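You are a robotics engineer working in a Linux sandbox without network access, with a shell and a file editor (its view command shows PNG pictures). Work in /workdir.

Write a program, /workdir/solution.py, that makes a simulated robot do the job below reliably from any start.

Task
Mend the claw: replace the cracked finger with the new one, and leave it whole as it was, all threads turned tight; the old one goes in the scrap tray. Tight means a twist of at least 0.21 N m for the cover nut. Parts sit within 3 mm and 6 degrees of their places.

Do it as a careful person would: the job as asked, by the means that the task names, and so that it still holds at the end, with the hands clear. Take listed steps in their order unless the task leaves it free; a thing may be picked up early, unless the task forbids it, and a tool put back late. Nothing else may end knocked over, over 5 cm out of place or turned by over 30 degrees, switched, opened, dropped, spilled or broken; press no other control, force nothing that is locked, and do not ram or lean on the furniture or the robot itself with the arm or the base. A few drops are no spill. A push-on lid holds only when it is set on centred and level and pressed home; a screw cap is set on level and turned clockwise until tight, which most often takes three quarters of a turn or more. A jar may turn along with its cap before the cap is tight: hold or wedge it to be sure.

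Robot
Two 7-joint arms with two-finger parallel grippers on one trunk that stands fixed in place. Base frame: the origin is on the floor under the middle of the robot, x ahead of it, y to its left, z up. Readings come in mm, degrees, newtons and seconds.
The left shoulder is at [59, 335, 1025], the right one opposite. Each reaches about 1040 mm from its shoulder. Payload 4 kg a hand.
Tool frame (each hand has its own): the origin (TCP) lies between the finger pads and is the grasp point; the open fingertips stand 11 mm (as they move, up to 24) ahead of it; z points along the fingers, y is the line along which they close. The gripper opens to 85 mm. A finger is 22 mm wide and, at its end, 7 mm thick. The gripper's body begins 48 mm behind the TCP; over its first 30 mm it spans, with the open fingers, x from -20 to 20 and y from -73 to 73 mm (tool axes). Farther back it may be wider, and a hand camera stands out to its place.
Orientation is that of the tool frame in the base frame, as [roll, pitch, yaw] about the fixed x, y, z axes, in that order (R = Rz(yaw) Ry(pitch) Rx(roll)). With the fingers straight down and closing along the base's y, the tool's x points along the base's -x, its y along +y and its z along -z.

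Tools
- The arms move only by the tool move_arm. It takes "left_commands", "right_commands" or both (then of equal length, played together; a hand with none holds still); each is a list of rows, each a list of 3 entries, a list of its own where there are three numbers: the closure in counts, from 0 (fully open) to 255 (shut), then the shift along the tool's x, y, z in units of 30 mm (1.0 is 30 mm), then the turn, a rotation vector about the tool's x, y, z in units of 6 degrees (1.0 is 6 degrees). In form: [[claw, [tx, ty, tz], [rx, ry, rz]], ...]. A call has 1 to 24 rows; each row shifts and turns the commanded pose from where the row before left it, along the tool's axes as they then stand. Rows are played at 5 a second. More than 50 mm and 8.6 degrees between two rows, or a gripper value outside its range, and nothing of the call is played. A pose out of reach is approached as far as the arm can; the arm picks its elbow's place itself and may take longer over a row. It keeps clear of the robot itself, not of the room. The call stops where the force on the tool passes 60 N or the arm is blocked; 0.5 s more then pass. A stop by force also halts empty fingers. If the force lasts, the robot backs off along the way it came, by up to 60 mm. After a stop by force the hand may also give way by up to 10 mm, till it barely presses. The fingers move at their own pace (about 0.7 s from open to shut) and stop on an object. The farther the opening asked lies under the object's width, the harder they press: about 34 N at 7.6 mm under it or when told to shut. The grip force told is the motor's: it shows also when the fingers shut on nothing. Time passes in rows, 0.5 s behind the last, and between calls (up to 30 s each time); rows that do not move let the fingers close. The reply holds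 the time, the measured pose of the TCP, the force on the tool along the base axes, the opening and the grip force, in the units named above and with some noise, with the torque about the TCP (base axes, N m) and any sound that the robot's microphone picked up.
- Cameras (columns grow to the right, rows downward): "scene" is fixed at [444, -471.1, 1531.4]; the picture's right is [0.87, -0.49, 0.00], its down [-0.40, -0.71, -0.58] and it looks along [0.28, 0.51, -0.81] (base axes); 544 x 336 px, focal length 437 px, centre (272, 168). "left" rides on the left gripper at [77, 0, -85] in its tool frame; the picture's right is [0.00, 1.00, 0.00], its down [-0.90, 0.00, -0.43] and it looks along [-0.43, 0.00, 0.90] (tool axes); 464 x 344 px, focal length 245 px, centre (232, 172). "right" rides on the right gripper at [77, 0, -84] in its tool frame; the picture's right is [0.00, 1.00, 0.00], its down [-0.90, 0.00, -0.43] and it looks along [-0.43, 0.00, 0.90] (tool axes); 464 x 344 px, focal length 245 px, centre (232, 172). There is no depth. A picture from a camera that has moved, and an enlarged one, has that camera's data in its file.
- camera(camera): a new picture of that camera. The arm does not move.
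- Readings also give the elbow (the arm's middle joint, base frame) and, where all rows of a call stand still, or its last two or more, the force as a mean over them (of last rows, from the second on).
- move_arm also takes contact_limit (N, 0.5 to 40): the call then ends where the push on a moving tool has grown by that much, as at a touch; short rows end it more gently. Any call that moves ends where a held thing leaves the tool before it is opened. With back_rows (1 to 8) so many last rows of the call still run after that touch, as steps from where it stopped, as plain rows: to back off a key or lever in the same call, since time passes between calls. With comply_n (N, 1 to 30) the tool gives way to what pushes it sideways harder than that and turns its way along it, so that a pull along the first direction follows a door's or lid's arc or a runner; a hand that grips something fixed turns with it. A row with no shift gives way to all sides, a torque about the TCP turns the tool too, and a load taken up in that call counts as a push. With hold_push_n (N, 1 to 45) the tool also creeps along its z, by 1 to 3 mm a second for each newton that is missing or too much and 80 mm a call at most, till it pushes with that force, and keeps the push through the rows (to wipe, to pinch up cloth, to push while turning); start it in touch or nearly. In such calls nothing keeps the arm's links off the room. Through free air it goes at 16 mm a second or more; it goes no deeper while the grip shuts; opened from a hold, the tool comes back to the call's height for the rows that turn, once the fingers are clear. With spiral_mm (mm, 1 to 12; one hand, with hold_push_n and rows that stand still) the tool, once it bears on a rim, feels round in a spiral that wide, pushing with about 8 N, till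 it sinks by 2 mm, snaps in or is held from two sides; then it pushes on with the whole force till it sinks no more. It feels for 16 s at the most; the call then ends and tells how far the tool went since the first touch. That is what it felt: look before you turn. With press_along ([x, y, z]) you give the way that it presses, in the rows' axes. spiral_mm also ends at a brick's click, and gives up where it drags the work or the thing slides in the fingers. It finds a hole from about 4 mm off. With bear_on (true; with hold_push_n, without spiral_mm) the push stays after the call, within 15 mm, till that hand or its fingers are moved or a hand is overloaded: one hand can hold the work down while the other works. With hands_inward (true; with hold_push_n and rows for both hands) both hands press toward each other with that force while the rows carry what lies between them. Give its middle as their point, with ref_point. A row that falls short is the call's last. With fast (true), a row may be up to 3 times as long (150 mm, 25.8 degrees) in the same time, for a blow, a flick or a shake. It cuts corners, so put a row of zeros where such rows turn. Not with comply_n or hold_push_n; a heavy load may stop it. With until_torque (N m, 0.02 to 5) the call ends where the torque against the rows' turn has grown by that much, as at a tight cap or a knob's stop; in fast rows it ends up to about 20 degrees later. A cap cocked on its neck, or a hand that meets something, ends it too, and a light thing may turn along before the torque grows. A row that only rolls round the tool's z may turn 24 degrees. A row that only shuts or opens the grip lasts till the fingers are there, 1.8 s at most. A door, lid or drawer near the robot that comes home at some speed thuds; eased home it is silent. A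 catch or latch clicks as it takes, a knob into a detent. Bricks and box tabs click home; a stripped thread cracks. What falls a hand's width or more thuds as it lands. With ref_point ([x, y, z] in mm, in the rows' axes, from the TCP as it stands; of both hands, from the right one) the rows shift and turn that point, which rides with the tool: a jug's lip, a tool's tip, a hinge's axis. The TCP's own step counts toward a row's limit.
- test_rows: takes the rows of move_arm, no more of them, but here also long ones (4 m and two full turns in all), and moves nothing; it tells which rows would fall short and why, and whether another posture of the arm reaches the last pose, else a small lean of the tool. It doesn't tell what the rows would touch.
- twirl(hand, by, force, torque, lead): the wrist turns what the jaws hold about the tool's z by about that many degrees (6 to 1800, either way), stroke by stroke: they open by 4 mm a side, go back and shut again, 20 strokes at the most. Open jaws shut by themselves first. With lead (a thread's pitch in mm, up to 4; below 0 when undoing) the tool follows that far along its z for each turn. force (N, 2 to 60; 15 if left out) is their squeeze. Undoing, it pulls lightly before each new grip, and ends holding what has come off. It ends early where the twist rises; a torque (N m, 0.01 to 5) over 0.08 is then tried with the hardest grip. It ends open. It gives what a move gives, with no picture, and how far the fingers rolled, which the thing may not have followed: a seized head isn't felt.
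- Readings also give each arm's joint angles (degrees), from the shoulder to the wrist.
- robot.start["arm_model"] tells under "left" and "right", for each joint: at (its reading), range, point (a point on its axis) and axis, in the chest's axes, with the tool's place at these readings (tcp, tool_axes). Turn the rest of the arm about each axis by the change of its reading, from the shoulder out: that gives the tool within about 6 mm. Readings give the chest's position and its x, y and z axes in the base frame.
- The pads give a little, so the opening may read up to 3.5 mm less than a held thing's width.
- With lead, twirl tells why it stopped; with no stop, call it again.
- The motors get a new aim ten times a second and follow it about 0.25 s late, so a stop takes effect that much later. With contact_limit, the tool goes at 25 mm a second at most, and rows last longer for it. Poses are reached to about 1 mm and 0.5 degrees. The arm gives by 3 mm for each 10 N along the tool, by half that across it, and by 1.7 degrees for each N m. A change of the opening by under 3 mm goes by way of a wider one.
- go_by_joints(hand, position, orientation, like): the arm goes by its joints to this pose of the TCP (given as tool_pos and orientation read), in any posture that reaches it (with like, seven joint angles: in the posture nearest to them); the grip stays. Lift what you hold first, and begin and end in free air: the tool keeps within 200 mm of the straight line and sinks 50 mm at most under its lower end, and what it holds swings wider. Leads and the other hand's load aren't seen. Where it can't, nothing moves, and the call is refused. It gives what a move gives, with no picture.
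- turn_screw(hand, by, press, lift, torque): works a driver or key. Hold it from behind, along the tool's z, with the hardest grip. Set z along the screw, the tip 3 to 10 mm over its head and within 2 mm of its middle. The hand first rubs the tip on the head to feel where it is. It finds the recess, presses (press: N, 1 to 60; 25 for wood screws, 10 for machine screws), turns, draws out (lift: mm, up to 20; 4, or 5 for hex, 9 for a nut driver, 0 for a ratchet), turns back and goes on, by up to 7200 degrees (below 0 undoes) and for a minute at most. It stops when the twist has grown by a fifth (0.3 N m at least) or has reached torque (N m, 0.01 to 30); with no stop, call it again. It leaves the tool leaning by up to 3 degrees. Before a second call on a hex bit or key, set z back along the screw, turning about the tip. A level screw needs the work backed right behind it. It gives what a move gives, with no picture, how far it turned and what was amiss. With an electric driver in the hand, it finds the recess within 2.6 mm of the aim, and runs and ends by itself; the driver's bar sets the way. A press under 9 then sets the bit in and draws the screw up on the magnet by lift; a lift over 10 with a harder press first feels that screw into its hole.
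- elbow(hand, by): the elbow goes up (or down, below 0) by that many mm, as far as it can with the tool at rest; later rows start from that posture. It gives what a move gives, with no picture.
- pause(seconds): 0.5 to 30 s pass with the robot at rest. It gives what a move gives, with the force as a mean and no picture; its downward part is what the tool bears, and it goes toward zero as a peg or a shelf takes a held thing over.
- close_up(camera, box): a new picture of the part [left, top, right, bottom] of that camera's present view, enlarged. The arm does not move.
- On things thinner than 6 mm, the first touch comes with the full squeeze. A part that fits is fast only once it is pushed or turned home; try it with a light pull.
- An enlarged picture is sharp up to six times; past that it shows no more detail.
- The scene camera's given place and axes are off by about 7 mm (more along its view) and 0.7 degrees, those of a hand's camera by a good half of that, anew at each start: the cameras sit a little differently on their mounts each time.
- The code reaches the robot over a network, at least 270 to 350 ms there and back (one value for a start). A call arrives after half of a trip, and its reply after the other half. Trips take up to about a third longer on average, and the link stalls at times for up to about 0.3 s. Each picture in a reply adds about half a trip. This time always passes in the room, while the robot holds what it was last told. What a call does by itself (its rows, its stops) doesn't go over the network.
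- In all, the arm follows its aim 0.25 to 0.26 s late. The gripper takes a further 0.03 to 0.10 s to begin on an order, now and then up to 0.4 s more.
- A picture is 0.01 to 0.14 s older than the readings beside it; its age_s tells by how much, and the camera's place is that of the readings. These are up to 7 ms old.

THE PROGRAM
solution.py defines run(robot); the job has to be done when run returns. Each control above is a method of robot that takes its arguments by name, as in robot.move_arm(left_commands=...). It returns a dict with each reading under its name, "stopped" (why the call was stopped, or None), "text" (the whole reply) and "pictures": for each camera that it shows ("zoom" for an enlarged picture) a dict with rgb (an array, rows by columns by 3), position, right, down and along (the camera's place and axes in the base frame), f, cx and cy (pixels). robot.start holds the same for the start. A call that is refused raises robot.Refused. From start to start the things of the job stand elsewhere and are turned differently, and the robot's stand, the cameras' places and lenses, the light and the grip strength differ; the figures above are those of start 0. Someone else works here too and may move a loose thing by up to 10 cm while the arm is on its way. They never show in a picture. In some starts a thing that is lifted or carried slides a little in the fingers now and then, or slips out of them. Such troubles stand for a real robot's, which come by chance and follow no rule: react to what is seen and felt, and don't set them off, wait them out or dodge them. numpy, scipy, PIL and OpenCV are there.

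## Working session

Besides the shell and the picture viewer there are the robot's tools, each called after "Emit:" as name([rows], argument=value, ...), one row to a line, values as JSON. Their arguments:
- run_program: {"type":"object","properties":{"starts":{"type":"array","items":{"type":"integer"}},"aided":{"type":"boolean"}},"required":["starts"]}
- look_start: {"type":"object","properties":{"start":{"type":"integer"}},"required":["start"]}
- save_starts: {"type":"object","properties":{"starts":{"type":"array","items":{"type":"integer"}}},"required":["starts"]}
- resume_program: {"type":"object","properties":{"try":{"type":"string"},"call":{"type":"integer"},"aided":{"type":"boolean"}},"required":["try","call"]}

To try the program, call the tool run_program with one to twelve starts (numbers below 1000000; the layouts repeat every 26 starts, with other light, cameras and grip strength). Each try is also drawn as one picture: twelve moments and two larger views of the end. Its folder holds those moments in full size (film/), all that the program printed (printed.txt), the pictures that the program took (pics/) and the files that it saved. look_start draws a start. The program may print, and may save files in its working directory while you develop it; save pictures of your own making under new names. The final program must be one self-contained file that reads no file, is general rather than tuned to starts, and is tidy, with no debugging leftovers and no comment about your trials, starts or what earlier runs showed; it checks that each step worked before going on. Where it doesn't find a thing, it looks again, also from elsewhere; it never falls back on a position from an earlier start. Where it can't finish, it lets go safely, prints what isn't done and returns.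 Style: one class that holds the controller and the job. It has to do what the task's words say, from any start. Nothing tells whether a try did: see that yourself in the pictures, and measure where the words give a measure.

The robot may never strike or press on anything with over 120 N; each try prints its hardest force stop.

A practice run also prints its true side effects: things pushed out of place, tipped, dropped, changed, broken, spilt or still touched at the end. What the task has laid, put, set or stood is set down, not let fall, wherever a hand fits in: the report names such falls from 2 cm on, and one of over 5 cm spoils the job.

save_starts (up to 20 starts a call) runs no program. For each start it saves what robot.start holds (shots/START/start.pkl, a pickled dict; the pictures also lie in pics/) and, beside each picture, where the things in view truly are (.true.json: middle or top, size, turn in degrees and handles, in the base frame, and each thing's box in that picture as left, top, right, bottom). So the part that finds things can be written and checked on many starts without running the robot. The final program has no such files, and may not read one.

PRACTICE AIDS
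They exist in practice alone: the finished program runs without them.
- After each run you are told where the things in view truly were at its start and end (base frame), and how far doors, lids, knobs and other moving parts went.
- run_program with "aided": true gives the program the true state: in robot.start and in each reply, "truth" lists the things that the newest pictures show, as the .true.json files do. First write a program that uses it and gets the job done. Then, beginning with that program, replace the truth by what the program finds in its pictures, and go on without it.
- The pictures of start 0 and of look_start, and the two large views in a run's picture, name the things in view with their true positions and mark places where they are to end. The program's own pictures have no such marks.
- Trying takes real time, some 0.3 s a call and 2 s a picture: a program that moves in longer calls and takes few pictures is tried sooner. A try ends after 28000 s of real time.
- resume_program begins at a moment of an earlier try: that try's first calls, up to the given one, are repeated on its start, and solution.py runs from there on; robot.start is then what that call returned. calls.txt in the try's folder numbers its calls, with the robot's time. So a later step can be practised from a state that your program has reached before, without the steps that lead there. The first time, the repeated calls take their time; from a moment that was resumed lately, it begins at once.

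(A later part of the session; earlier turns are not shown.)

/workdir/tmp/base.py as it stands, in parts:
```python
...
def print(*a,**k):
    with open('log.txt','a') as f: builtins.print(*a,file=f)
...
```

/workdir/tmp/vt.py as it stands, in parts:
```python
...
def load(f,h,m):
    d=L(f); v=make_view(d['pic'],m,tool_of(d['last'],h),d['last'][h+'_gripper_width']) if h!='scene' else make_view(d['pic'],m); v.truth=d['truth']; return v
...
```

```bash
cd /workdir && cat src/b_pictures.py && cat tmp/vt.py && cat tmp/base.py
```

```text
# ---------------------------------------------------------------- the gripper

def tip_depth(width):
    """How far the fingertips stand ahead of the TCP at this opening."""
    return float(np.interp(width, [0, 18, 28, 35, 45, 65, 85],
                           [24.3, 24.5, 23.9, 23.2, 21.6, 18.0, 11.3]))


def counts(width):
    return int(np.clip(round((85.3 - width) / 0.335), 0, 255))


def jaw_boxes(width):
    """The gripper's fingers as boxes (x, y and z ranges) in the tool frame."""
    y, tip = width / 2, tip_depth(width)
    half = [((-11, 11), (y, y + 7), (tip - 38, tip)),
            ((-9, 9), (y + 5, y + 13), (tip - 38, tip - 10)),
            ((-17, 17), (y + 1, y + 16), (tip - 55, tip - 38)),
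            ((-20, 20), (0.6 * y + 1, y + 32), (tip - 70, tip - 52)),
            ((-20, 20), (0.3 * y, 0.4 * y + 57), (-78, tip - 70))]
    return half + [(xs, (-ys[1], -ys[0]), zs) for xs, ys, zs in half]


def lattice(ranges, pitch):
    axes = [np.linspace(a, b, int(np.ceil((b - a) / pitch)) + 1) for a, b in ranges]
    return np.stack(np.meshgrid(*axes, indexing="ij"), -1).reshape(-1, len(ranges))


# ---------------------------------------------------------------- pictures

def ramp(values, start, end):
    return np.clip((values - start) / (end - start), 0, 1)


def colour_map(view, colour):
    """How well each pixel fits a named colour, from 0 to 1."""
    rgb = (view.rgb + 2) / view.tint
    r, g, b = np.moveaxis(rgb, -1, 0)
    top = rgb.max(-1)
    strength = 1 - rgb.min(-1) / top
    hue = np.degrees(np.arctan2(np.sqrt(3) * (g - b), 2 * r - g - b))
    if colour == "black":
        return ramp(top / view.light, 0.52, 0.36) * ramp(strength, 0.55, 0.4)
    middle, width = {"red": (-3, 10), "orange": (19, 10), "brass": (44, 13), "blue": (-138, 22)}[colour]
    return ramp(np.abs(hue - middle), width + 3, width - 3) * ramp(strength, 0.35, 0.5) * ramp(top, 15, 30)


def colour_gradient(rgb):
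    """The gradient, relative to the local brightness, of the channel that changes most."""
    gx, gy = (cv2.Sobel(rgb, cv2.CV_32F, *order) / 8 for order in ((1, 0), (0, 1)))
    best = np.argmax(gx * gx + gy * gy, -1)[..., None]
    light = cv2.blur(rgb.max(-1), (7, 7)) + 50
    return [np.take_along_axis(g, best, -1)[..., 0] / light for g in (gx, gy)]


def sample(image, pixels):
    flat = pixels.reshape(-1, pixels.shape[-2], 2).astype(np.float32)
    values = cv2.remap(image, flat, None, cv2.INTER_LINEAR)
    return values.reshape(pixels.shape[:-1] + image.shape[2:])


def eye_of(view):
    return view.camera @ view.mount.error


def pixels_of(view, points):
    """Where points given in the camera's own frame appear."""
    return points[..., :2] / np.maximum(points[..., 2:], 1.0) * view.f + view.centre


def project(view, points):
    return pixels_of(view, moved(inv(eye_of(view)), points))


def on_plane(view, pixel, z):
    eye = eye_of(view)
    ray = eye[:3, :3] @ np.r_[(pixel - view.centre) / view.f, 1]
    return eye[:3, 3] + ray * (z - eye[2, 3]) / min(ray[2], -0.05)


def make_view(picture, mount, tool=None, width=0.0):
    """A picture with its camera's data and a mask of what the gripper's fingers leave free."""
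    camera = np.eye(4)
    camera[:3] = np.array([picture[key] for key in ("right", "down", "along", "position")]).T
    rgb = cv2.GaussianBlur(np.asarray(picture["rgb"], np.float32), (0, 0), 0.8)
    view = SimpleNamespace(rgb=rgb, camera=camera, mount=mount, f=picture["f"], tool=tool, maps={},
                           centre=np.array([picture["cx"], picture["cy"]]) - 0.5,
                           clear=np.ones(rgb.shape[:2], np.float32))
    for ranges in jaw_boxes(width) if tool is not None else ():
        outline = hull(project(view, moved(tool, lattice(ranges, 200))))
        cv2.fillConvexPoly(view.clear, np.round(outline).astype(np.int32), 0)
    view.clear = cv2.erode(view.clear, np.ones((5, 5)), borderValue=0, borderType=cv2.BORDER_CONSTANT)
    shown = rgb[view.clear > 0] if view.clear.any() else rgb[0]
    view.light = max(np.percentile(shown.max(1), 60), 60)
    if mount.tint is None:
        plain = np.median(shown[shown.min(1) >= np.median(shown.min(1))], 0)
        mount.tint = plain / plain.max()
    view.tint = mount.tint
    return view


def response_map(view, colour, blur):
    """Blurred edge directions (as doubled angles), or the slope of a colour's blurred patch."""
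    key = (colour, blur)
    if key in view.maps:
        return view.maps[key]
    if blur:
        field = cv2.GaussianBlur(response_map(view, colour, 0), (0, 0), blur) * (2.5 * blur)
    elif colour:
        field = -np.dstack(np.gradient(colour_map(view, colour))[::-1])
    else:
        gx, gy = colour_gradient(view.rgb)
        thin = cv2.Canny(np.int16(gx * 4000), np.int16(gy * 4000), 20, 40, L2gradient=True) > 0
        weight, angle = thin * ramp(np.hypot(gx, gy), 0.004, 0.03), 2 * np.arctan2(gy, gx)
        field = np.dstack([weight * np.cos(angle), weight * np.sin(angle)])
    view.maps[key] = field.astype(np.float32)
    return view.maps[key]


def edges_in_view(view, body, poses, chosen):
    """For each pose: the chosen samples' pixels, outward normals, and which show or outline it."""
    relative = inv(eye_of(view)) @ poses
    spin = relative[:, :3, :3].transpose(0, 2, 1)
    points = body.points[chosen] @ spin + relative[:, None, :3, 3]
    first, second = body.first[chosen] @ spin, body.second[chosen] @ spin
    faces = [(normal * points).sum(-1) < 0 for normal in (first, second)]
    across = np.cross(points, body.ways[chosen] @ spin)
    normals = unit(across[..., :2]) * np.sign((across * (first + second)).sum(-1))[..., None]
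    outline = faces[0] ^ faces[1]
    return pixels_of(view, points), normals, outline | (faces[0] & body.sharp[chosen]), outline


def uncovered(view, body, pose, others=()):
    """The samples that neither the body itself nor one of the others (body, pose) hides."""
    points = body.points + 0.3 * (body.first + body.second)
    free = np.ones(len(points), bool)
    for other, place in ((body, pose), *others):
        back = inv(place)
        free[free] = ~hidden(other, moved(back @ pose, points[free]), (back @ eye_of(view))[:3, 3])
    return np.flatnonzero(free)


def scale_at(view, point):
    """Pixels to a millimetre at this point."""
    return view.f / max(moved(inv(eye_of(view)), point)[2], 40.0)


def rate(views, body, poses, blur, others=None):
    """How well the pictures bear out each pose, from about 0 to 1; blur is the slack in mm."""
    sums = np.zeros((2, 3, len(poses)))
    for view in views:
        if others is None:
            chosen = np.unique(np.random.default_rng(0).integers(len(body.points), size=260))
        else:
            chosen = uncovered(view, body, poses[0], others)
        if len(chosen) == 0:
            continue
        pixels, normals, shown, outline = edges_in_view(view, body, poses, chosen)
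        spread = blur * scale_at(view, moved(poses[0], body.middle))
        spread = 1.5 ** round(np.log(np.clip(spread, 1.0, 25.0)) / np.log(1.5))
        clear = sample(view.clear, pixels)
        nx, ny = normals[..., 0], normals[..., 1]
        field = sample(response_map(view, "", spread), pixels)
        lines = field[..., 0] * (nx * nx - ny * ny) + field[..., 1] * 2 * nx * ny
        patches, colours = np.zeros_like(lines), body.colours[chosen]
        for colour in set(colours) - {""}:
            own = colours == colour
            slope = sample(response_map(view, colour, spread), pixels[:, own])
            patches[:, own] = (slope * normals[:, own]).sum(-1)
        for k, (values, weight) in enumerate(((lines, shown), (patches, outline & (colours != "")))):
            sums[k] += [(np.clip(values, -0.3, 1) * weight * clear).sum(1),
                        (weight * clear).sum(1), weight.sum(1)]
    scores = sums[:, 0] / (np.maximum(sums[:, 1], 0.6 * sums[:, 2]) + 1)
    return scores.mean(0) if (body.colours != "").any() else scores[0]


def edge_targets(view, body, pose, slack, others):
    """Pairs each visible sample with the picture's nearest clear edge along its normal."""
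    chosen = uncovered(view, body, pose, others)
    pixels, normals, shown, _ = (a[0] for a in edges_in_view(view, body, pose[None], chosen))
    keep = shown & (sample(view.clear, pixels) > 0.99) if len(chosen) else shown
    if keep.sum() < 5:
        return None
    pixels, normals = pixels[keep], normals[keep]
    scale = scale_at(view, moved(pose, body.middle))
    spread = max(slack * scale, 1.0)
    offsets = np.arange(-np.ceil(2.5 * spread), np.ceil(2.5 * spread) + 0.1, 0.5)
    if "gradient" not in view.maps:
        view.maps["gradient"] = np.dstack(colour_gradient(view.rgb)) * view.clear[..., None]
    slopes = sample(view.maps["gradient"], pixels[:, None] + normals[:, None] * offsets[:, None])
    along = np.abs((slopes * normals[:, None]).sum(-1))
    peaks = (along >= np.roll(along, 1, 1)) & (along > np.roll(along, -1, 1))
    peaks[:, [0, -1]] = False
    merit = (peaks * np.sqrt(ramp(along, 0.004, 0.06)) * (along > 0.85 * norm(slopes, axis=-1))
             * np.exp(-0.5 * (offsets / spread) ** 2))
    rows, best = np.arange(len(pixels)), np.clip(merit.argmax(1), 1, len(offsets) - 2)
    before, at, after = (along[rows, best + k] for k in (-1, 0, 1))
    shift = offsets[best] + np.clip(0.25 * (after - before) / (2 * at - before - after + 1e-9), -0.5, 0.5)
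    return SimpleNamespace(view=view, chosen=chosen[keep], normals=normals, scale=scale,
                           pixels=pixels + normals * shift[:, None],
                           weight=np.sqrt(merit[rows, best]) / max(scale, 1.5))


def refine(views, body, pose, freedom, others=(), slacks=(1.5, 1.0, 0.7, 0.5, 0.4), mount=None):
    """Draws the pose onto the pictures' edges. freedom gives the leeway of its six coordinates
    in its own axes. With a mount, the error of that camera's place is solved for as well."""
    leeway = np.r_[freedom, (5, 5, 5, 0.6, 0.6, 0.6) if mount else np.zeros(6)]
    free = np.flatnonzero(leeway)
    state = np.r_[np.zeros(6), step_of(mount.error) if mount else np.zeros(6)]

    def adopt(values):
        if mount:
            mount.error = pose_of(*values[6:])
        return pose @ pose_of(*values[:6])

    def misfit(values):
        trial = adopt(values)
        gaps = [((project(t.view, moved(trial, body.points[t.chosen])) - t.pixels)
                 * t.normals).sum(1) * t.weight for t in targets]
        return np.concatenate(gaps + [values[free] / leeway[free]])

    for slack in np.repeat(slacks, 2):
        targets = [edge_targets(view, body, adopt(state), slack, others) for view in views]
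        targets = [target for target in targets if target]
        now = misfit(state)
        slopes = np.array([misfit(state + 0.01 * np.eye(12)[i]) - now for i in free]).T / 0.01
        state[free] -= np.linalg.lstsq(slopes, now, rcond=None)[0]
    return adopt(state)


def search(views, body, seeds, freedom, spread, others=()):
    """The pose that fits best within about spread mm of one of the seeds, and its rating."""
    random = np.random.default_rng(1)
    centre = pose_of(*body.middle)
    reach = np.r_[1, 1, 1, np.full(3, min(80 / body.radius, 4.0))]
    poses, blur = np.array(seeds), float(spread)
    if len(poses) > 40:
        poses = poses[np.argsort(-rate(views, body, poses, blur))[:40]]
    while blur > 0.7:
        brood = max(50, 500 // len(poses))
        steps = random.normal(size=(len(poses), brood, 6)) * np.minimum(reach * blur, freedom)
        steps[:, 0] = 0
        trials = np.repeat(poses, brood, 0) @ centre @ poses_of(steps.reshape(-1, 6)) @ inv(centre)
        scores = rate(views, body, trials, 0.7 * blur).reshape(len(poses), brood)
        poses = trials.reshape(-1, brood, 4, 4)[np.arange(len(poses)), scores.argmax(1)]
        poses = poses[np.argsort(-scores.max(1))[:max(3, int(0.65 * len(poses)))]]
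        blur *= 0.75
    finals = [refine(views, body, pose, freedom, others) for pose in poses[:3]]
    scores = [rate(views, body, pose[None], 0.7, others)[0] for pose in finals]
    return finals[int(np.argmax(scores))], max(scores)


def patches_of(view, colour, least=6):
    """The middles and areas, in pixels, of a colour's patches, largest first."""
    mask = np.uint8(colour_map(view, colour) * view.clear > 0.5)
    _, _, stats, middles = cv2.connectedComponentsWithStats(mask)
    found = [(middle, area) for middle, area in zip(middles[1:], stats[1:, 4]) if area >= least]
    return sorted(found, key=lambda patch: -patch[1])


import pickle, json, time, sys, glob, os
exec(open('/workdir/src/a_shapes.py').read()); exec(open('/workdir/src/b_pictures.py').read())
from PIL import Image
np.set_printoptions(precision=2,suppress=True,linewidth=170)
L=lambda f:pickle.load(open(f,'rb'))
def newmount(): return SimpleNamespace(error=np.eye(4),tint=None)
def tool_of(last,h):
    T=np.eye(4); T[:3,:3]=Rotation.from_euler('xyz',last[h+'_orientation'],degrees=True).as_matrix(); T[:3,3]=last[h+'_tool_pos']; return T
def load(f,h,m):
    d=L(f); v=make_view(d['pic'],m,tool_of(d['last'],h),d['last'][h+'_gripper_width']) if h!='scene' else make_view(d['pic'],m); v.truth=d['truth']; return v
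def draw(view,items,k=2,others=()):
    im=cv2.resize(np.clip(view.rgb,0,255).astype('u1'),None,fx=k,fy=k,interpolation=cv2.INTER_CUBIC)
    cs,_=cv2.findContours(cv2.resize(view.clear.astype('u1'),None,fx=k,fy=k),cv2.RETR_LIST,cv2.CHAIN_APPROX_NONE); cv2.drawContours(im,cs,-1,(255,0,255),1)
    for body,pose in items:
        ch=uncovered(view,body,pose,others)
        if len(ch)==0: continue
        p,n,s,o=(a[0] for a in edges_in_view(view,body,pose[None],ch))
        for q,oo in zip(p[s],o[s]):
            if abs(q).max()<3000: cv2.circle(im,tuple(np.round(((q+.5)*k-.5)*16).astype(int)),int(8*k),(0,255,0) if oo else (0,255,255),-1,cv2.LINE_AA,4)
    return im
def sheet(ims,cols,f='/workdir/tmp/v.png'):
    h=max(i.shape[0] for i in ims); w=max(i.shape[1] for i in ims)
    W=np.zeros((h*((len(ims)+cols-1)//cols),w*cols,3),'u1')
    for k,i in enumerate(ims): W[h*(k//cols):h*(k//cols)+i.shape[0],w*(k%cols):w*(k%cols)+i.shape[1]]=i
    Image.fromarray(W).save(f)
def true_claw(things):
    t=[t for t in things if t['name']=='claw cover'][0]; yaw=t['yaw']+90
    R=pose_of(rz=yaw); q=np.round(moved(inv(R),t['centre'])-[13,0,0])
    q[0]=round((q[0]-16)/50)*50+16; q[1]=round((q[1]-10)/50)*50+10
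    return R@pose_of(q[0],q[1],740)
import numpy as np, pickle, time
from scipy.spatial.transform import Rotation as Rot
from PIL import Image

def down(yaw):
    """tool x points along base direction yaw (deg)"""
    c,s=np.cos(np.radians(yaw)),np.sin(np.radians(yaw))
    return np.array([[c,s,0],[s,-c,0],[0,0,-1.]]).T

class B:
    def __init__(s,robot):
        s.r=robot; s.last=robot.start; s.claw={'left':0,'right':0}
        s.cmd={h:s.pose(h) for h in s.claw}
        s.n=0
    def pose(s,h):
        return np.array(s.last[h+'_tool_pos'],float),Rot.from_euler('xyz',s.last[h+'_orientation'],degrees=True).as_matrix()
    def call(s,name,**k):
        r=getattr(s.r,name)(**k)
        if 'left_tool_pos' in r: s.last=r
        return r
    def rows(s,h,p,R,claw,step=45,ang=8):
        p0,R0=s.cmd[h]; p=np.array(p,float)
        sh=np.array([59,335 if h=='left' else -335])
        def split(p,R):
            yaw=np.degrees(np.arctan2(R[1,0]+R[0,1],R[0,0]-R[1,1])); az=np.degrees(np.arctan2(p[1]-sh[1],p[0]-sh[0]))
            return az+(yaw-az+180)%360-180,Rot.from_matrix(R@down(yaw).T).as_rotvec(degrees=True)
        y0,l0=split(p0,R0); y1,l1=split(p,R)
        n=int(max(1,np.ceil(np.linalg.norm(p-p0)/step),np.ceil((abs(y1-y0)+np.linalg.norm(l1-l0))/ang)))
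        out=[];Rc=R0
        for i in range(1,n+1):
            Rn=Rot.from_rotvec(l0+(l1-l0)*i/n,degrees=True).as_matrix()@down(y0+(y1-y0)*i/n)
            out.append([int(claw),list(map(float,Rc.T@(p-p0)/n/30)),list(map(float,Rot.from_matrix(Rc.T@Rn).as_rotvec(degrees=True)/6))]); Rc=Rn
        return out
    def go(s,h,p,R=None,claw=None,step=45,ang=8,**k):
        if R is None:R=s.cmd[h][1]
        if claw is not None:s.claw[h]=claw
        rows=s.rows(h,p,R,s.claw[h],step,ang)
        for i in range(0,len(rows),24):
            r=s.call('move_arm',**{h+'_commands':rows[i:i+24]},**k)
            if r['stopped']:
                print('STOP',r['stopped']); s.cmd[h]=s.pose(h); return r
        s.cmd[h]=(np.array(p,float),R)
        return r
    def show(s,h,tag=''):
        l=s.last
        print(tag,'t',l['time_s'],l[h+'_tool_pos'],l[h+'_orientation'],'F',l[h+'_contact_force'],'T',l[h+'_torque'],'w',l[h+'_gripper_width'],'g',l[h+'_grasp_force'],'stop',l['stopped'],flush=True)
    def snap(s,cam,name,box=None):
        r=s.call('camera',camera=cam) if box is None else s.call('close_up',camera=cam,box=[int(b) for b in box])
        p=r['pictures'][cam if box is None else 'zoom']
        Image.fromarray(p['rgb']).save(name+'.png')
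        pickle.dump({'pic':p,'truth':r.get('truth'),'last':{k:v for k,v in s.last.items() if k!='pictures'}},open(name+'.pkl','wb'))
        return r,p
def proj(p,X):
    d=np.array(X,float)-p['position']
    z=d@np.array(p['along'])
    return np.array([p['cx']+p['f']*(d@np.array(p['right']))/z,p['cy']+p['f']*(d@np.array(p['down']))/z])
def extra(r):
    return [l for l in r['text'].split('\n') if not l.startswith(('left_','right_','chest','time_s'))]
def grip(b,h,c,n=1):
    b.claw[h]=c
    return b.call('move_arm',**{h+'_commands':[[c,[0,0,0],[0,0,0]]]*n})
import builtins
def print(*a,**k):
    with open('log.txt','a') as f: builtins.print(*a,file=f)
def tr(b,*names):
    print('    truth',[(t['name'],t['centre'],t['yaw'],t['tilt']) for t in b.last['truth'] if any(n in t['name'] for n in names) and 'centre' in t])
def room(b,h): return b.last[h+" joints allow a turn about the tool's z of"]
def cnt(w): return int(np.clip(round((85.3-w)/0.335),0,255))
Z=[0,0,0]
def raw(b,h,rows,**k):
    r=b.call('move_arm',**{h+'_commands':rows},**k)
    p,R=b.cmd[h]
    for c,t,w in rows:
        p=p+R@np.array(t)*30; R=R@Rot.from_rotvec(np.array(w)*6.,degrees=True).as_matrix()
    b.cmd[h]=(p,R); b.claw[h]=rows[-1][0]
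    if r['stopped'] or 'hold_push_n' in k: b.cmd[h]=b.pose(h)
    return r
def roll(c,deg,lead=0):
    n=int(np.ceil(abs(deg)/21))
    return [[c,[0,0,lead*deg/360/n/30],[0,0,deg/n/6]]]*n
def zoom(b,cam,name,X,half):
    r,p=b.snap(cam,name+'_w')
    u=proj(p,X); d=(np.array(X)-p['position'])@p['along']; s=half*p['f']/d; H,W=p['rgb'].shape[:2]
    return b.snap(cam,name,[max(0,u[0]-s*W/H),max(0,u[1]-s),min(W,u[0]+s*W/H),min(H,u[1]+s)])
```

```bash
cd /workdir && cat solution.py && cat tmp/t1.py tmp/t2.py tmp/t3.py tmp/mon.py tmp/ortho.py
```

```text
import numpy as np, pickle, time
from scipy.spatial.transform import Rotation as Rot
from PIL import Image

def down(yaw):
    """tool x points along base direction yaw (deg)"""
    c,s=np.cos(np.radians(yaw)),np.sin(np.radians(yaw))
    return np.array([[c,s,0],[s,-c,0],[0,0,-1.]]).T

class B:
    def __init__(s,robot):
        s.r=robot; s.last=robot.start; s.claw={'left':0,'right':0}
        s.cmd={h:s.pose(h) for h in s.claw}
        s.n=0
    def pose(s,h):
        return np.array(s.last[h+'_tool_pos'],float),Rot.from_euler('xyz',s.last[h+'_orientation'],degrees=True).as_matrix()
    def call(s,name,**k):
        r=getattr(s.r,name)(**k)
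        if 'left_tool_pos' in r: s.last=r
        return r
    def rows(s,h,p,R,claw,step=45,ang=8):
        p0,R0=s.cmd[h]; p=np.array(p,float)
        sh=np.array([59,335 if h=='left' else -335])
        def split(p,R):
            yaw=np.degrees(np.arctan2(R[1,0]+R[0,1],R[0,0]-R[1,1])); az=np.degrees(np.arctan2(p[1]-sh[1],p[0]-sh[0]))
            return az+(yaw-az+180)%360-180,Rot.from_matrix(R@down(yaw).T).as_rotvec(degrees=True)
        y0,l0=split(p0,R0); y1,l1=split(p,R)
        n=int(max(1,np.ceil(np.linalg.norm(p-p0)/step),np.ceil((abs(y1-y0)+np.linalg.norm(l1-l0))/ang)))
        out=[];Rc=R0
        for i in range(1,n+1):
            Rn=Rot.from_rotvec(l0+(l1-l0)*i/n,degrees=True).as_matrix()@down(y0+(y1-y0)*i/n)
            out.append([int(claw),list(map(float,Rc.T@(p-p0)/n/30)),list(map(float,Rot.from_matrix(Rc.T@Rn).as_rotvec(degrees=True)/6))]); Rc=Rn
        return out
    def go(s,h,p,R=None,claw=None,step=45,ang=8,**k):
        if R is None:R=s.cmd[h][1]
        if claw is not None:s.claw[h]=claw
        rows=s.rows(h,p,R,s.claw[h],step,ang)
        for i in range(0,len(rows),24):
            r=s.call('move_arm',**{h+'_commands':rows[i:i+24]},**k)
            if r['stopped']:
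                print('STOP',r['stopped']); s.cmd[h]=s.pose(h); return r
        s.cmd[h]=(np.array(p,float),R)
        return r
    def show(s,h,tag=''):
        l=s.last
        print(tag,'t',l['time_s'],l[h+'_tool_pos'],l[h+'_orientation'],'F',l[h+'_contact_force'],'T',l[h+'_torque'],'w',l[h+'_gripper_width'],'g',l[h+'_grasp_force'],'stop',l['stopped'],flush=True)
    def snap(s,cam,name,box=None):
        r=s.call('camera',camera=cam) if box is None else s.call('close_up',camera=cam,box=[int(b) for b in box])
        p=r['pictures'][cam if box is None else 'zoom']
        Image.fromarray(p['rgb']).save(name+'.png')
        pickle.dump({'pic':p,'truth':r.get('truth'),'last':{k:v for k,v in s.last.items() if k!='pictures'}},open(name+'.pkl','wb'))
        return r,p
def proj(p,X):
    d=np.array(X,float)-p['position']
    z=d@np.array(p['along'])
    return np.array([p['cx']+p['f']*(d@np.array(p['right']))/z,p['cy']+p['f']*(d@np.array(p['down']))/z])
def extra(r):
    return [l for l in r['text'].split('\n') if not l.startswith(('left_','right_','chest','time_s'))]
def grip(b,h,c,n=1):
    b.claw[h]=c
    return b.call('move_arm',**{h+'_commands':[[c,[0,0,0],[0,0,0]]]*n})
import builtins
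def print(*a,**k):
    with open('log.txt','a') as f: builtins.print(*a,file=f)
def tr(b,*names):
    print('    truth',[(t['name'],t['centre'],t['yaw'],t['tilt']) for t in b.last['truth'] if any(n in t['name'] for n in names) and 'centre' in t])
def room(b,h): return b.last[h+" joints allow a turn about the tool's z of"]
def cnt(w): return int(np.clip(round((85.3-w)/0.335),0,255))
Z=[0,0,0]
def raw(b,h,rows,**k):
    r=b.call('move_arm',**{h+'_commands':rows},**k)
    p,R=b.cmd[h]
    for c,t,w in rows:
        p=p+R@np.array(t)*30; R=R@Rot.from_rotvec(np.array(w)*6.,degrees=True).as_matrix()
    b.cmd[h]=(p,R); b.claw[h]=rows[-1][0]
    if r['stopped'] or 'hold_push_n' in k: b.cmd[h]=b.pose(h)
    return r
def roll(c,deg,lead=0):
    n=int(np.ceil(abs(deg)/21))
    return [[c,[0,0,lead*deg/360/n/30],[0,0,deg/n/6]]]*n
def zoom(b,cam,name,X,half):
    r,p=b.snap(cam,name+'_w')
    u=proj(p,X); d=(np.array(X)-p['position'])@p['along']; s=half*p['f']/d; H,W=p['rgb'].shape[:2]
    return b.snap(cam,name,[max(0,u[0]-s*W/H),max(0,u[1]-s),min(W,u[0]+s*W/H),min(H,u[1]+s)])
def run(robot):
    b=B(robot)
    T={t['name']:t for t in robot.start['truth']}
    def upd():
        for t in b.last['truth']: T[t['name']]=t
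    yaw=T['claw cover']['yaw']+90; Rz=lambda a:Rot.from_euler('z',a,degrees=True).as_matrix()
    o=np.array(T['claw cover']['centre'])-Rz(yaw)@[13,0,0]; o[2]=0
    W=lambda u,v,z:o+Rz(yaw)@[u,v,z]
    h='left' if o[1]>-200 else 'right'; sh=np.array([59,335 if h=='left' else -335])
    print('claw',o,yaw)
    for i,(u,v,z,a) in enumerate([(-30,0,960,0),(-20,0,880,0),(-10,0,890,90),(-10,0,890,-90)]):
        b.go(h,W(u,v,z),down(yaw+a)); b.show(h); zoom(b,h,f'cal{i}',W(-20,0,790),75)
    f=T['new finger']; fy=f['yaw']+90
    for cyc in range(4):
        f=T['new finger']; fy=f['yaw']+90
        g=np.array(f['centre'])+Rz(fy)@[41.5-31,3+5.3,0]
        az=np.degrees(np.arctan2(*(g[:2]-sh)[::-1])); ty=az+(fy-9.7-az+90)%180-90
        b.go(h,[*g[:2],900],down(ty),claw=0); zoom(b,h,f'f{cyc}',f['centre'],70); upd(); print('before',f['centre'],f['yaw'],'now',T['new finger']['centre'],T['new finger']['yaw'])
        b.go(h,[*g[:2],800],claw=cnt(35)); upd();print('at 800',T['new finger']['centre'],T['new finger']['yaw'])
        if np.linalg.norm(np.array(f['centre'])-T['new finger']['centre'])>4: print('MOVED'); b.go(h,[*g[:2],900]);continue
        b.go(h,[*g[:2],767],step=10,contact_limit=10); grip(b,h,255); b.show(h,'grip')
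        def rel(tag):
            upd(); f=T['new finger']; p,R=b.pose(h)
            print('  ',tag,b.last['time_s'],np.round(R.T@(f['centre']-p),0),round((f['yaw']-b.last[h+'_orientation'][2])%360),f['tilt'],f['foot_top_z'],'w',b.last[h+'_gripper_width'],b.last['stopped'],[e for e in extra(b.last) if 'joints' not in e])
        rel('g')
        for d in ([0,0,800],[0,0,850],[-40,0,850],[-40,30,850],[0,0,850],[-40,0,850],[0,0,850],[0,0,800]):
            b.go(h,np.array([*g[:2],0])+d); rel(str(d))
        b.snap(h,f'held{cyc}')
        b.go(h,[*g[:2],760],step=5,contact_limit=4); grip(b,h,cnt(35)); b.go(h,[*g[:2],900]); b.snap(h,f'after{cyc}'); upd()
exec(open('/workdir/tmp/vt.py').read())
ims=[]
for s in (1,3,4,9,10,11,12,16,18,20,22,25):
    h='right' if s in(11,22) else 'left'; m=newmount(); load(f'runs/009_start{s}/cal0_w.pkl',h,m)
    V=[load(f'runs/009_start{s}/cal{i}.pkl',h,m) for i in range(4)]
    t=[t for t in V[0].truth if t['name']=='claw cover'][0]
    C=pose_of(*t['centre'][:2],740,rz=t['yaw']+90)@pose_of(-13)
    t0=time.time()
    each=[search([v],WHOLE_CLAW,[C@pose_of(8,-8,8,rz=4)],(20,20,20,0,0,10),10) for v in V]
    P=C
    P=refine(V,WHOLE_CLAW,P,(20,20,0,0,0,10),slacks=(5,4,3,2,1.5,1,.7,.5,.4),mount=m)
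    print(s,moved(inv(pose_of(rz=t['yaw']+90)),P[:3,3]),step_of(inv(C)@P),step_of(m.error),np.array([rate([v],WHOLE_CLAW,P[None],.7,())[0] for v in V]),np.array([e[1] for e in each]),round(time.time()-t0,1))
    if s in(3,20): ims+=[draw(v,[(WHOLE_CLAW,P)],1.7) for v in V[1:3]]
sheet(ims,2)
exec(open('/workdir/tmp/vt.py').read())
G=dict(pf=-42,pb=57,pw=70,pr=8,pz=24,pt=4,b0=16,b1=27,bw=16,bz=20.5,nr=13.7,nh=4.0,nz=77,n0=61,hr=5,lr=12,lf=12,ex=-50,ey=8,kx=-74,ky=1,tx=-100,aw=5.85,fz=40,cz=61)
def build(g):
    g=SimpleNamespace(**g); w=g.aw
    A=np.vstack([[(0.0, w*1.013), (g.ex-.4, g.ey+w*1.02), (g.kx-.8, g.ky+w)], disc(w, g.tx, g.ky, 16)[4:13],[(g.kx+.8, g.ky-w), (g.ex+.4, g.ey-w*1.02), (0.0, -w*1.013)]])
    lid=hull(disc(g.lr, 26, 56), disc(g.lr, 26, -56), disc(g.lf, 0, 20), disc(g.lf, 0, -20))
    return solid(layer(g.pz-g.pt,g.pz,[box(g.pf,g.pb,-g.pw,g.pw,g.pr)]),layer(56,g.cz,[lid],[disc(g.hr,*a) for a in AXLES+STUDS]),layer(61,56+g.bz,[box(g.b0,g.b1,-g.bw,g.bw,2)],colour='black'),
      layer(24,g.fz,[A+AXLES[0]]),layer(24,g.fz,[A*MIRROR+AXLES[1]],colour='blue'),*[layer(g.n0,g.nz,[disc(g.nr,*a)],[disc(g.nh,*a)],'black') for a in STUDS])
D=[]
for s in (1,3,4,9,11,16,20,22):
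    h='right' if s in(11,22) else 'left'; m=newmount(); load(f'runs/009_start{s}/cal0_w.pkl',h,m)
    V=[load(f'runs/009_start{s}/cal{i}.pkl',h,m) for i in range(4)]
    C=true_claw(V[0].truth)
    refine(V,build(G),C,(0,)*6,slacks=(5,4,3,2,1.5,1,.7,.5,.4),mount=m)
    V=[load(f'runs/009_start{s}/cal{i}.pkl',h,m) for i in range(4)]
    D.append((s,m,V,C))
def score(B):
    t=0;n=0
    for s,m,V,C in D:
        for v in V[1:]:
            e=edge_targets(v,B,C,0.4,()); t+=((e.weight*max(e.scale,1.5))**2).sum(); n+=len(e.weight)
    return t/n
for st in (1,.5,.25):
    best=score(build(G))
    for k in G:
        for sg in (1,-1):
            ok=False
            for i in range(5):
                g=dict(G); g[k]=round(g[k]+sg*st*(.4 if k in('aw','nr','nh','hr') else 1),2); sc=score(build(g))
                if sc>best+2e-4: best=sc;G=g;ok=True
                else: break
            if ok: break
    print(best,G,flush=True)
    for s,m,V,C in D: refine(V,build(G),C,(0,)*6,mount=m)
B=build(G)
for s,m,V,C in D:
    print(s,step_of(m.error),*[step_of(inv(C)@refine([v],B,C,(5,5,5,0,0,5)))[[0,1,2,5]] for v in V])
exec(open('/workdir/tmp/vt.py').read())
ims=[]
for s in (1,3,4,9,10,11,12,16,18,20,22,25):
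    h='right' if s in(11,22) else 'left'; m=newmount(); load(f'runs/009_start{s}/cal0_w.pkl',h,m)
    V=[load(f'runs/009_start{s}/cal{i}.pkl',h,m) for i in range(4)]
    C=true_claw(V[0].truth)
    refine(V,WHOLE_CLAW,C,(5,5,0,0,0,0),slacks=(5,4,3,2,1.5,1,.7,.5,.4),mount=m)
    w=load(f'runs/009_start{s}/f0_w.pkl',h,m); v=load(f'runs/009_start{s}/f0.pkl',h,m)
    t=[t for t in v.truth if t['name']=='new finger'][0]; F=pose_of(*t['centre'][:2],740,rz=t['yaw']+90)@pose_of(41.7,3)
    t0=time.time()
    seeds=[pose_of(*on_plane(w,p,752)[:2],740,rz=a)@pose_of(30,-2) for p,_ in patches_of(w,'orange')[:3] for a in range(0,360,15)]
    P,sc=search([w],NEW_FINGER,seeds,(20,20,0,0,0,20),6); t1=time.time()-t0
    P2,sc2=search([v],NEW_FINGER,[P],(20,20,10,10,10,20),2)
    print(s,step_of(inv(F)@P),round(sc,2),step_of(inv(P)@P2),round(sc2,2),round(t1,1),m.tint)
    if s in(3,20): ims+=[draw(v,[(NEW_FINGER,P2)],1.6)]
    if s in(3,20):
        v=load(f'runs/009_start{s}/held0.pkl',h,m); P3,sc=search([v],NEW_FINGER,[raised(P,33)],(5,5,5,5,5,5),4); print(sc,step_of(inv(P)@P3)); ims+=[draw(v,[(NEW_FINGER,P3)],1.6)]
sheet(ims,2)
import sys
from PIL import Image, ImageDraw
out=sys.argv[1]; cols=int(sys.argv[2]); sc=float(sys.argv[3]); fs=sys.argv[4:]
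ims=[Image.open(f).convert('RGB') for f in fs]
ims=[i.resize((int(i.width*sc),int(i.height*sc)),Image.LANCZOS) for i in ims]
w=max(i.width for i in ims);h=max(i.height for i in ims)
W=Image.new('RGB',(w*cols,h*((len(ims)+cols-1)//cols)))
for k,i in enumerate(ims):
    ImageDraw.Draw(i).text((2,2),'/'.join(fs[k].split('/')[-2:]),fill=(0,255,0))
    W.paste(i,(w*(k%cols),h*(k//cols)))
W.save(out)
import pickle, numpy as np, cv2, sys
from PIL import Image, ImageDraw
def ortho(p,o,yaw,z,ur,vr,res):
    us=np.arange(ur[0],ur[1],1/res); vs=np.arange(vr[1],vr[0],-1/res)
    U,V=np.meshgrid(us,vs); c,s=np.cos(np.radians(yaw)),np.sin(np.radians(yaw))
    X=np.stack([o[0]+c*U-s*V,o[1]+s*U+c*V,U*0+z],-1)-p['position']
    d=X@p['along']
    im=cv2.remap(p['rgb'],(p['cx']-.5+p['f']*(X@p['right'])/d).astype('f4'),(p['cy']-.5+p['f']*(X@p['down'])/d).astype('f4'),cv2.INTER_CUBIC)
    im=Image.fromarray(im); dr=ImageDraw.Draw(im)
    st=10 if res>2 else 50
    for u in range(ur[0]//st*st,ur[1],st):
        dr.text(((u-ur[0])*res,0),str(u),fill=(0,255,0))
        for v in range(vr[0]//st*st,vr[1],st):
            x,y=(u-ur[0])*res,(vr[1]-v)*res; dr.ellipse([x-1,y-1,x+1,y+1],fill=(0,255,0))
    for v in range(vr[0]//st*st,vr[1],st): dr.text((0,(vr[1]-v)*res),str(v),fill=(0,255,0))
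    return im
if __name__=='__main__':
    L=lambda f:pickle.load(open(f,'rb'))
    ortho(L('runs/009_start20/cal0.pkl')['pic'],(666,-40),0,780,(-120,70),(-90,90),4).save('tmp/a.png')
    d=L('runs/009_start20/f0.pkl'); t=[t for t in d['truth'] if t['name']=='new finger'][0]
    a=np.radians(t['yaw']+90); o=np.array(t['centre'][:2])+np.array([[np.cos(a),-np.sin(a)],[np.sin(a),np.cos(a)]])@[41.5,3]
    ortho(d['pic'],o,t['yaw']+90,756,(-120,70),(-90,90),4).save('tmp/b.png')
    ortho(L('runs/009_start20/cal1.pkl')['pic'],(666,-40),0,801,(-120,70),(-90,90),4).save('tmp/c.png')
    ortho(L('shots/20/start.pkl')['pictures']['scene'],(666,-40),0,740,(-300,600),(-400,600),.72).save('tmp/d.png')
```

View /workdir/start0/pics/000_scene.png

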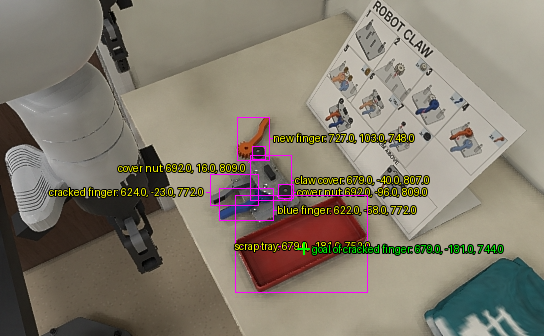

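```bash
cd /workdir && ls runs/008_start7 && tail -30 runs/008_start7/calls.txt | cut -c1-200; tail -8 runs/008_start7/log.txt | cut -c1-400; python tmp/mon.py tmp/m0.png 3 1.2 runs/008_start7/open.png runs/008_start7/open[1-5].png 2>&1 | tail -1; python -c "
import json
for t in json.load(open('shots/7/pics/000_scene.true.json'))['things']: print(t)
" 2>&1 | cut -c1-330
```

```text
calls.txt
collar.pkl
collar.png
collar_w.pkl
collar_w.png
cov0.pkl
cov0.png
cov1.pkl
cov1.png
film
film.png
log.txt
open.pkl
open.png
open2.pkl
open2.png
open2_w.pkl
open2_w.png
open3.pkl
open3.png
open3_w.pkl
open3_w.png
open4.pkl
open4.png
open4_w.pkl
open4_w.png
open5.pkl
open5.png
open5_w.pkl
open5_w.png
open_w.pkl
open_w.png
pics
printed.txt
s_open.pkl
s_open.png
s_open_w.pkl
s_open_w.png
solution.py
87 288.5 s move_arm
88 289.7 s move_arm
89 290.7 s move_arm
90 291.7 s move_arm
91 292.9 s move_arm
92 293.9 s move_arm
93 295.7 s move_arm
94 297.1 s move_arm
95 299.1 s move_arm
96 300.1 s move_arm
97 300.5 s camera
98 301.0 s close_up
99 306.9 s move_arm
100 309.7 s move_arm
101 312.5 s move_arm
102 314.6 s move_arm
103 316.5 s move_arm
104 317.7 s move_arm
105 319.4 s move_arm
106 321.4 s move_arm
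107 321.8 s camera
108 322.3 s close_up
109 325.1 s move_arm
110 327.7 s move_arm
111 328.9 s move_arm
112 329.3 s camera
113 329.8 s close_up
114 335.4 s move_arm
115 335.7 s camera
116 336.2 s close_up
lift t 299.1 [665.1, -19.9, 834.8] [180.0, 0.0, -89.9] F [0.8, 0.4, 0.2] T [-0.03, 0.0, -0.02] w 17.9 g 37.4 stop None
    truth [('brass collar', [665.0, -20.0, 816.0], -90.0, 0), ('brass collar', [666.0, -61.0, 788.0], -92.0, 0)]
low t 314.6 [558.9, -252.1, 772.9] [-179.9, 0.0, 179.9] F [0.7, 0.6, 0.1] T [-0.04, 0.03, 0.0] w 17.9 g 37.7 stop None
STOP stopped in row 5 (right hand): the force on the tool changed by as much as was asked; the commanded pose now lies on the row's line, as far along as the tool got
down t 316.5 [559.3, -250.4, 766.9] [-179.9, 0.1, 179.9] F [0.4, 0.1, 0.6] T [-0.02, 0.05, -0.01] w 17.9 g 38.0 stop stopped in row 5 (right hand): the force on the tool changed by as much as was asked; the commanded pose now lies on the row's line, as far along as the tool got
    truth [('brass collar', [559.0, -251.0, 748.0], 180.0, 0), ('brass collar', [666.0, -61.0, 788.0], -92.0, 0)]
 t 328.9 [689.0, -20.3, 861.0] [-179.8, -0.2, -179.9] F [0.0, -0.1, 0.0] T [0.03, -0.02, -0.04] w 84.9 g 0.0 stop None
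 t 335.4 [621.6, -20.1, 861.1] [179.6, 0.1, 0.3] F [-0.1, 0.7, 0.7] T [0.02, -0.02, 0.0] w 84.9 g 0.0 stop None
{'name': 'pinion', 'centre': [701.0, -20.0, 772.0], 'size': [34.0, 34.0, 16.0], 'yaw': -75.0, 'tilt': 0, 'foot_top_z': [764.0, 780.0], 'box': [267, 222, 275, 228]}
{'name': 'blue finger', 'centre': [622.0, -58.0, 772.0], 'size': [39.0, 125.0, 16.0], 'yaw': -90.0, 'tilt': 0, 'foot_top_z': [764.0, 780.0], 'box': [212, 225, 271, 248]}
{'name': 'new finger', 'centre': [677.0, 114.0, 748.0], 'size': [39.0, 128.0, 16.0], 'yaw': 26.0, 'tilt': 0, 'foot_top_z': [740.0, 756.0], 'box': [202, 209, 247, 224]}
{'name': 'brass collar', 'centre': [666.0, -20.0, 788.0], 'size': [18.0, 18.0, 16.0], 'yaw': -90.0, 'tilt': 0, 'foot_top_z': [780.0, 796.0], 'box': [247, 216, 257, 223]}
{'name': 'brass collar', 'centre': [666.0, -60.0, 788.0], 'size': [18.0, 18.0, 16.0], 'yaw': -90.0, 'tilt': 0, 'foot_top_z': [780.0, 796.0], 'box': [258, 221, 267, 229]}
{'name': 'claw cover', 'centre': [679.0, -40.0, 807.0], 'size': [136.0, 50.0, 21.0], 'yaw': -90.0, 'tilt': 0, 'foot_top_z': [796.0, 817.0], 'box': [246, 203, 291, 224]}
{'name': 'cover nut', 'centre': [692.0, 16.0, 809.0], 'size': [28.0, 28.0, 16.0], 'yaw': -90.0, 'tilt': 0, 'foot_top_z': [801.0, 817.0], 'box': [247, 196, 261, 206]}
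{'name': 'cover nut', 'centre': [692.0, -96.0, 809.0], 'size': [28.0, 28.0, 16.0], 'yaw': -90.0, 'tilt': 0, 'foot_top_z': [801.0, 817.0], 'box': [277, 210, 292, 221]}
{'name': 'cracked finger', 'centre': [624.0, -23.0, 772.0], 'size': [39.0, 128.0, 16.0], 'yaw': -90.0, 'tilt': 0, 'foot_top_z': [764.0, 780.0], 'box': [202, 220, 258, 241]}
{'name': 'scrap', 'top': [698.0, -260.0, 744.0], 'size': [104.0, 234.0], 'yaw': -90.0}
{'name': 'door lever', 'centre': [389.0, 522.0, 1021.0], 'handles': [[358.0, 444.0, 1022.0]], 'moves': 'turns', 'axis': [0.0, -1.0, 0.0], 'pivot': [428.0, 502.0, 1020.0], 'now': -0.0, 'shut_open': [0.0, 40.0], 'box': [19, 89, 75, 102]}
{'name': 'scrap tray', 'centre': [698.0, -260.0, 752.0], 'size': [110.0, 240.0, 25.0], 'yaw': -90.0, 'tilt': 0, 'foot_top_z': [740.0, 765.0], 'box': [265, 243, 421, 319]}
{'name': 'purple t-shirt', 'centre': [662.0, -504.0, 764.0], 'corners': [[692.0, -611.0, 753.0], [764.0, -440.0, 742.0], [579.0, -389.0, 753.0], [555.0, -564.0, 744.0]], 'top_z': 810.0, 'own_corners': [[594.0, -515.0, 741.0], [619.0, -512.0, 742.0], [695.0, -549.0, 741.0], [587.0, -395.0, 741.0]], 'lies_open': 0.2, 'neck': [708.
```

View /workdir/tmp/m0.png

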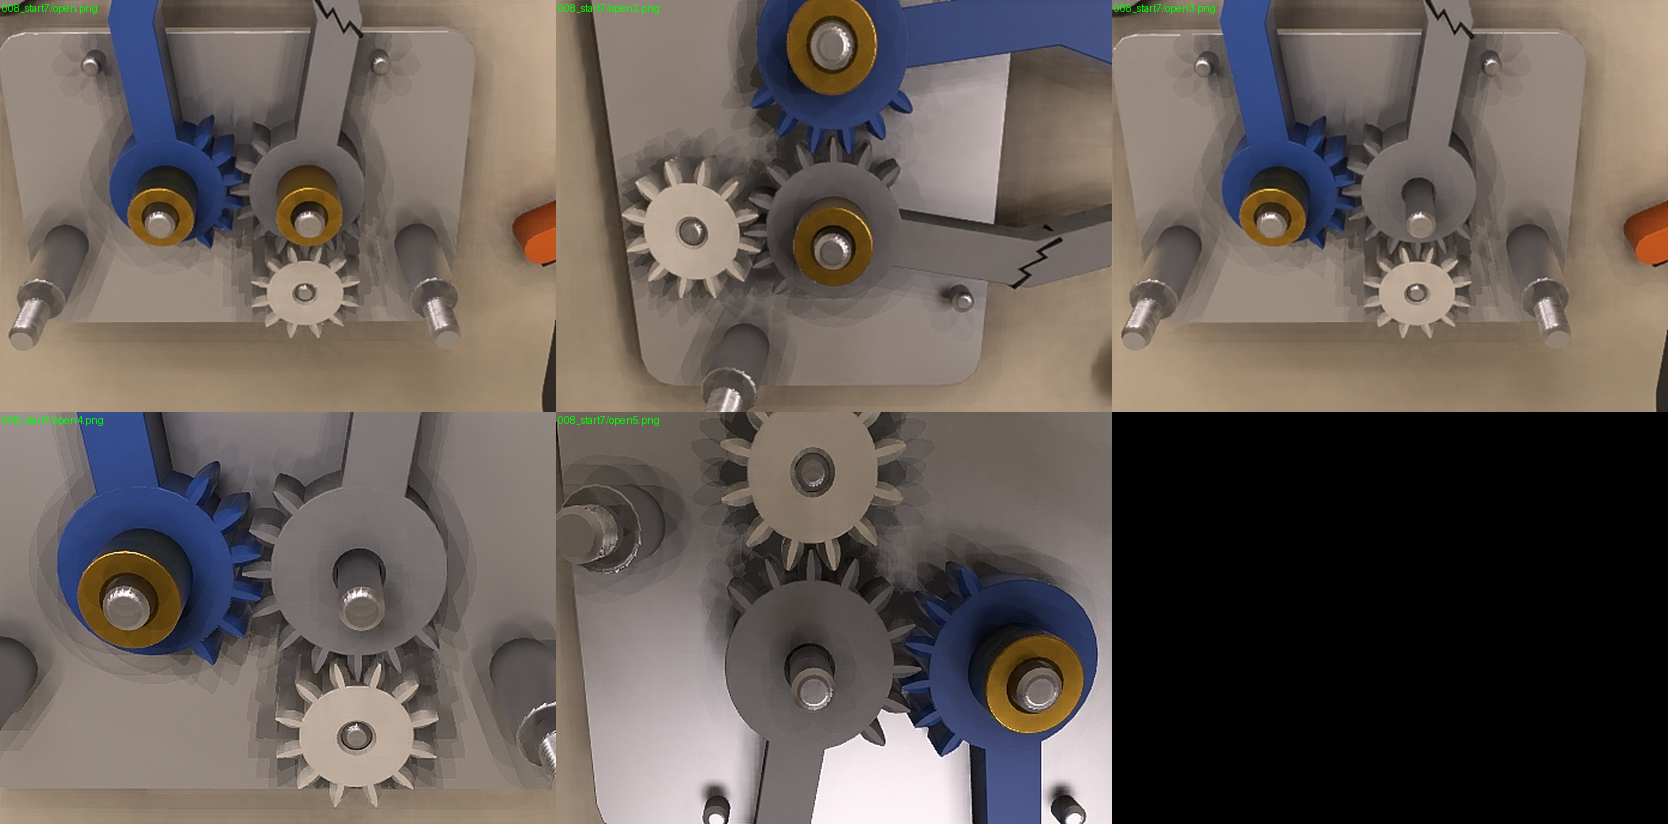

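```bash
cd /workdir && sed -n '/^def run/,$p' runs/008_start7/solution.py | cut -c1-260; python -c "
import pickle
d=pickle.load(open('runs/008_start7/s_open_w.pkl','rb'))
for t in d['truth']: print(t['name'],t.get('centre'),t.get('yaw'))
d=pickle.load(open('runs/008_start7/open5.pkl','rb'))
print(d['last']['text'])
"
```

```text
def run(robot):
    b=B(robot)
    h='left'
    b.go(h,[500,250,1000],down(180),claw=0)
    h='right'
    b.go(h,[691,-40,900],down(-90),claw=cnt(30)); fine(b,h,[691,-40,850]); b.go(h,[691,-40,827]); grip(b,h,255); b.show(h,'cover'); tr(b,'cover')
    b.snap(h,'cov0')
    b.go(h,[691,-40,860],step=5,contact_limit=12); b.show(h,'lift'); tr(b,'cover')
    b.snap(h,'cov1')
    b.go(h,[691,-40,880]); put(b,h,[600,-165],770,30); tr(b,'cover')
    b.go(h,[640,-30,900],down(180),claw=0)
    zoom(b,h,'open',[666,-30,780],60); zoom(b,'scene','s_open',[679,-40,780],60)
    b.go(h,[666,20,860],down(-90)); b.show(h); zoom(b,h,'open2',[666,-30,780],50)
    b.go(h,[666,-20,860],claw=cnt(30)); fine(b,h,[666,-20,830]); b.go(h,[666,-20,807],step=5,contact_limit=8); grip(b,h,255); b.show(h,'collar'); tr(b,'collar')
    b.go(h,[666,-20,835],step=5,contact_limit=12); b.show(h,'lift'); tr(b,'collar'); b.go(h,[666,-20,860])
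    zoom(b,h,'collar',[666,-20,840],30)
    b.go(h,[640,-30,900],down(180))
    put(b,h,[560,-250],767,30); tr(b,'collar')
    b.go(h,[640,-30,900],down(180),claw=0)
    zoom(b,h,'open3',[666,-30,780],60)
    b.go(h,[450,-300,1000]); h='left'
    b.go(h,[666,-30,900],down(180)); b.go(h,[690,-20,860]); b.show(h); zoom(b,h,'open4',[676,-30,780],40)
    b.go(h,[620,-20,860],down(0)); b.show(h); zoom(b,h,'open5',[676,-30,780],40)
    tr(b,'')
pinion [701.0, -20.0, 772.0] -75.0
blue finger [622.0, -57.0, 772.0] -92.0
new finger [677.0, 114.0, 748.0] 26.0
brass collar [666.0, -20.0, 788.0] -90.0
brass collar [666.0, -61.0, 788.0] -92.0
claw cover [595.0, -164.0, 766.0] -90.0
cover nut [559.0, 30.0, 748.0] 23.0
cover nut [559.0, -100.0, 748.0] -21.0
cracked finger [624.0, -23.0, 772.0] -90.0
scrap None -90.0
scrap tray [698.0, -260.0, 752.0] -90.0
door lever [389.0, 522.0, 1021.0] None
leaflet [1010.0, -86.0, 873.0] -77.0
time_s: 335.4
left_tool_pos: [621.6, -20.1, 861.1]
left_orientation: [179.6, 0.1, 0.3]
left_contact_force: [-0.1, 0.7, 0.7]
left_torque: [0.02, -0.02, 0.0]
left_gripper_width: 84.9
left_grasp_force: 0.0
left_joint angles: [27.0, 58.7, -13.5, 46.1, 11.5, 75.9, -37.3]
left_elbow: [381.4, 173.1, 1244.7]
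right_tool_pos: [451.9, -300.7, 999.4]
right_orientation: [179.8, 0.0, 179.9]
right_contact_force: [0.5, 0.2, 0.3]
right_torque: [-0.03, -0.01, -0.02]
right_gripper_width: 85.0
right_grasp_force: 0.1
right_joint angles: [-45.6, 39.0, -84.3, 97.3, 39.3, 80.6, 135.3]
right_elbow: [234.7, -524.2, 1355.5]
left joints allow a turn about the tool's z of: [230.0, -150.0]
chest position: [0.1, 0.0, 1024.8]
chest axes: [[1.0, 0.0, 0.0], [0.0, 1.0, 0.0], [0.0, 0.0, 1.0]]
```

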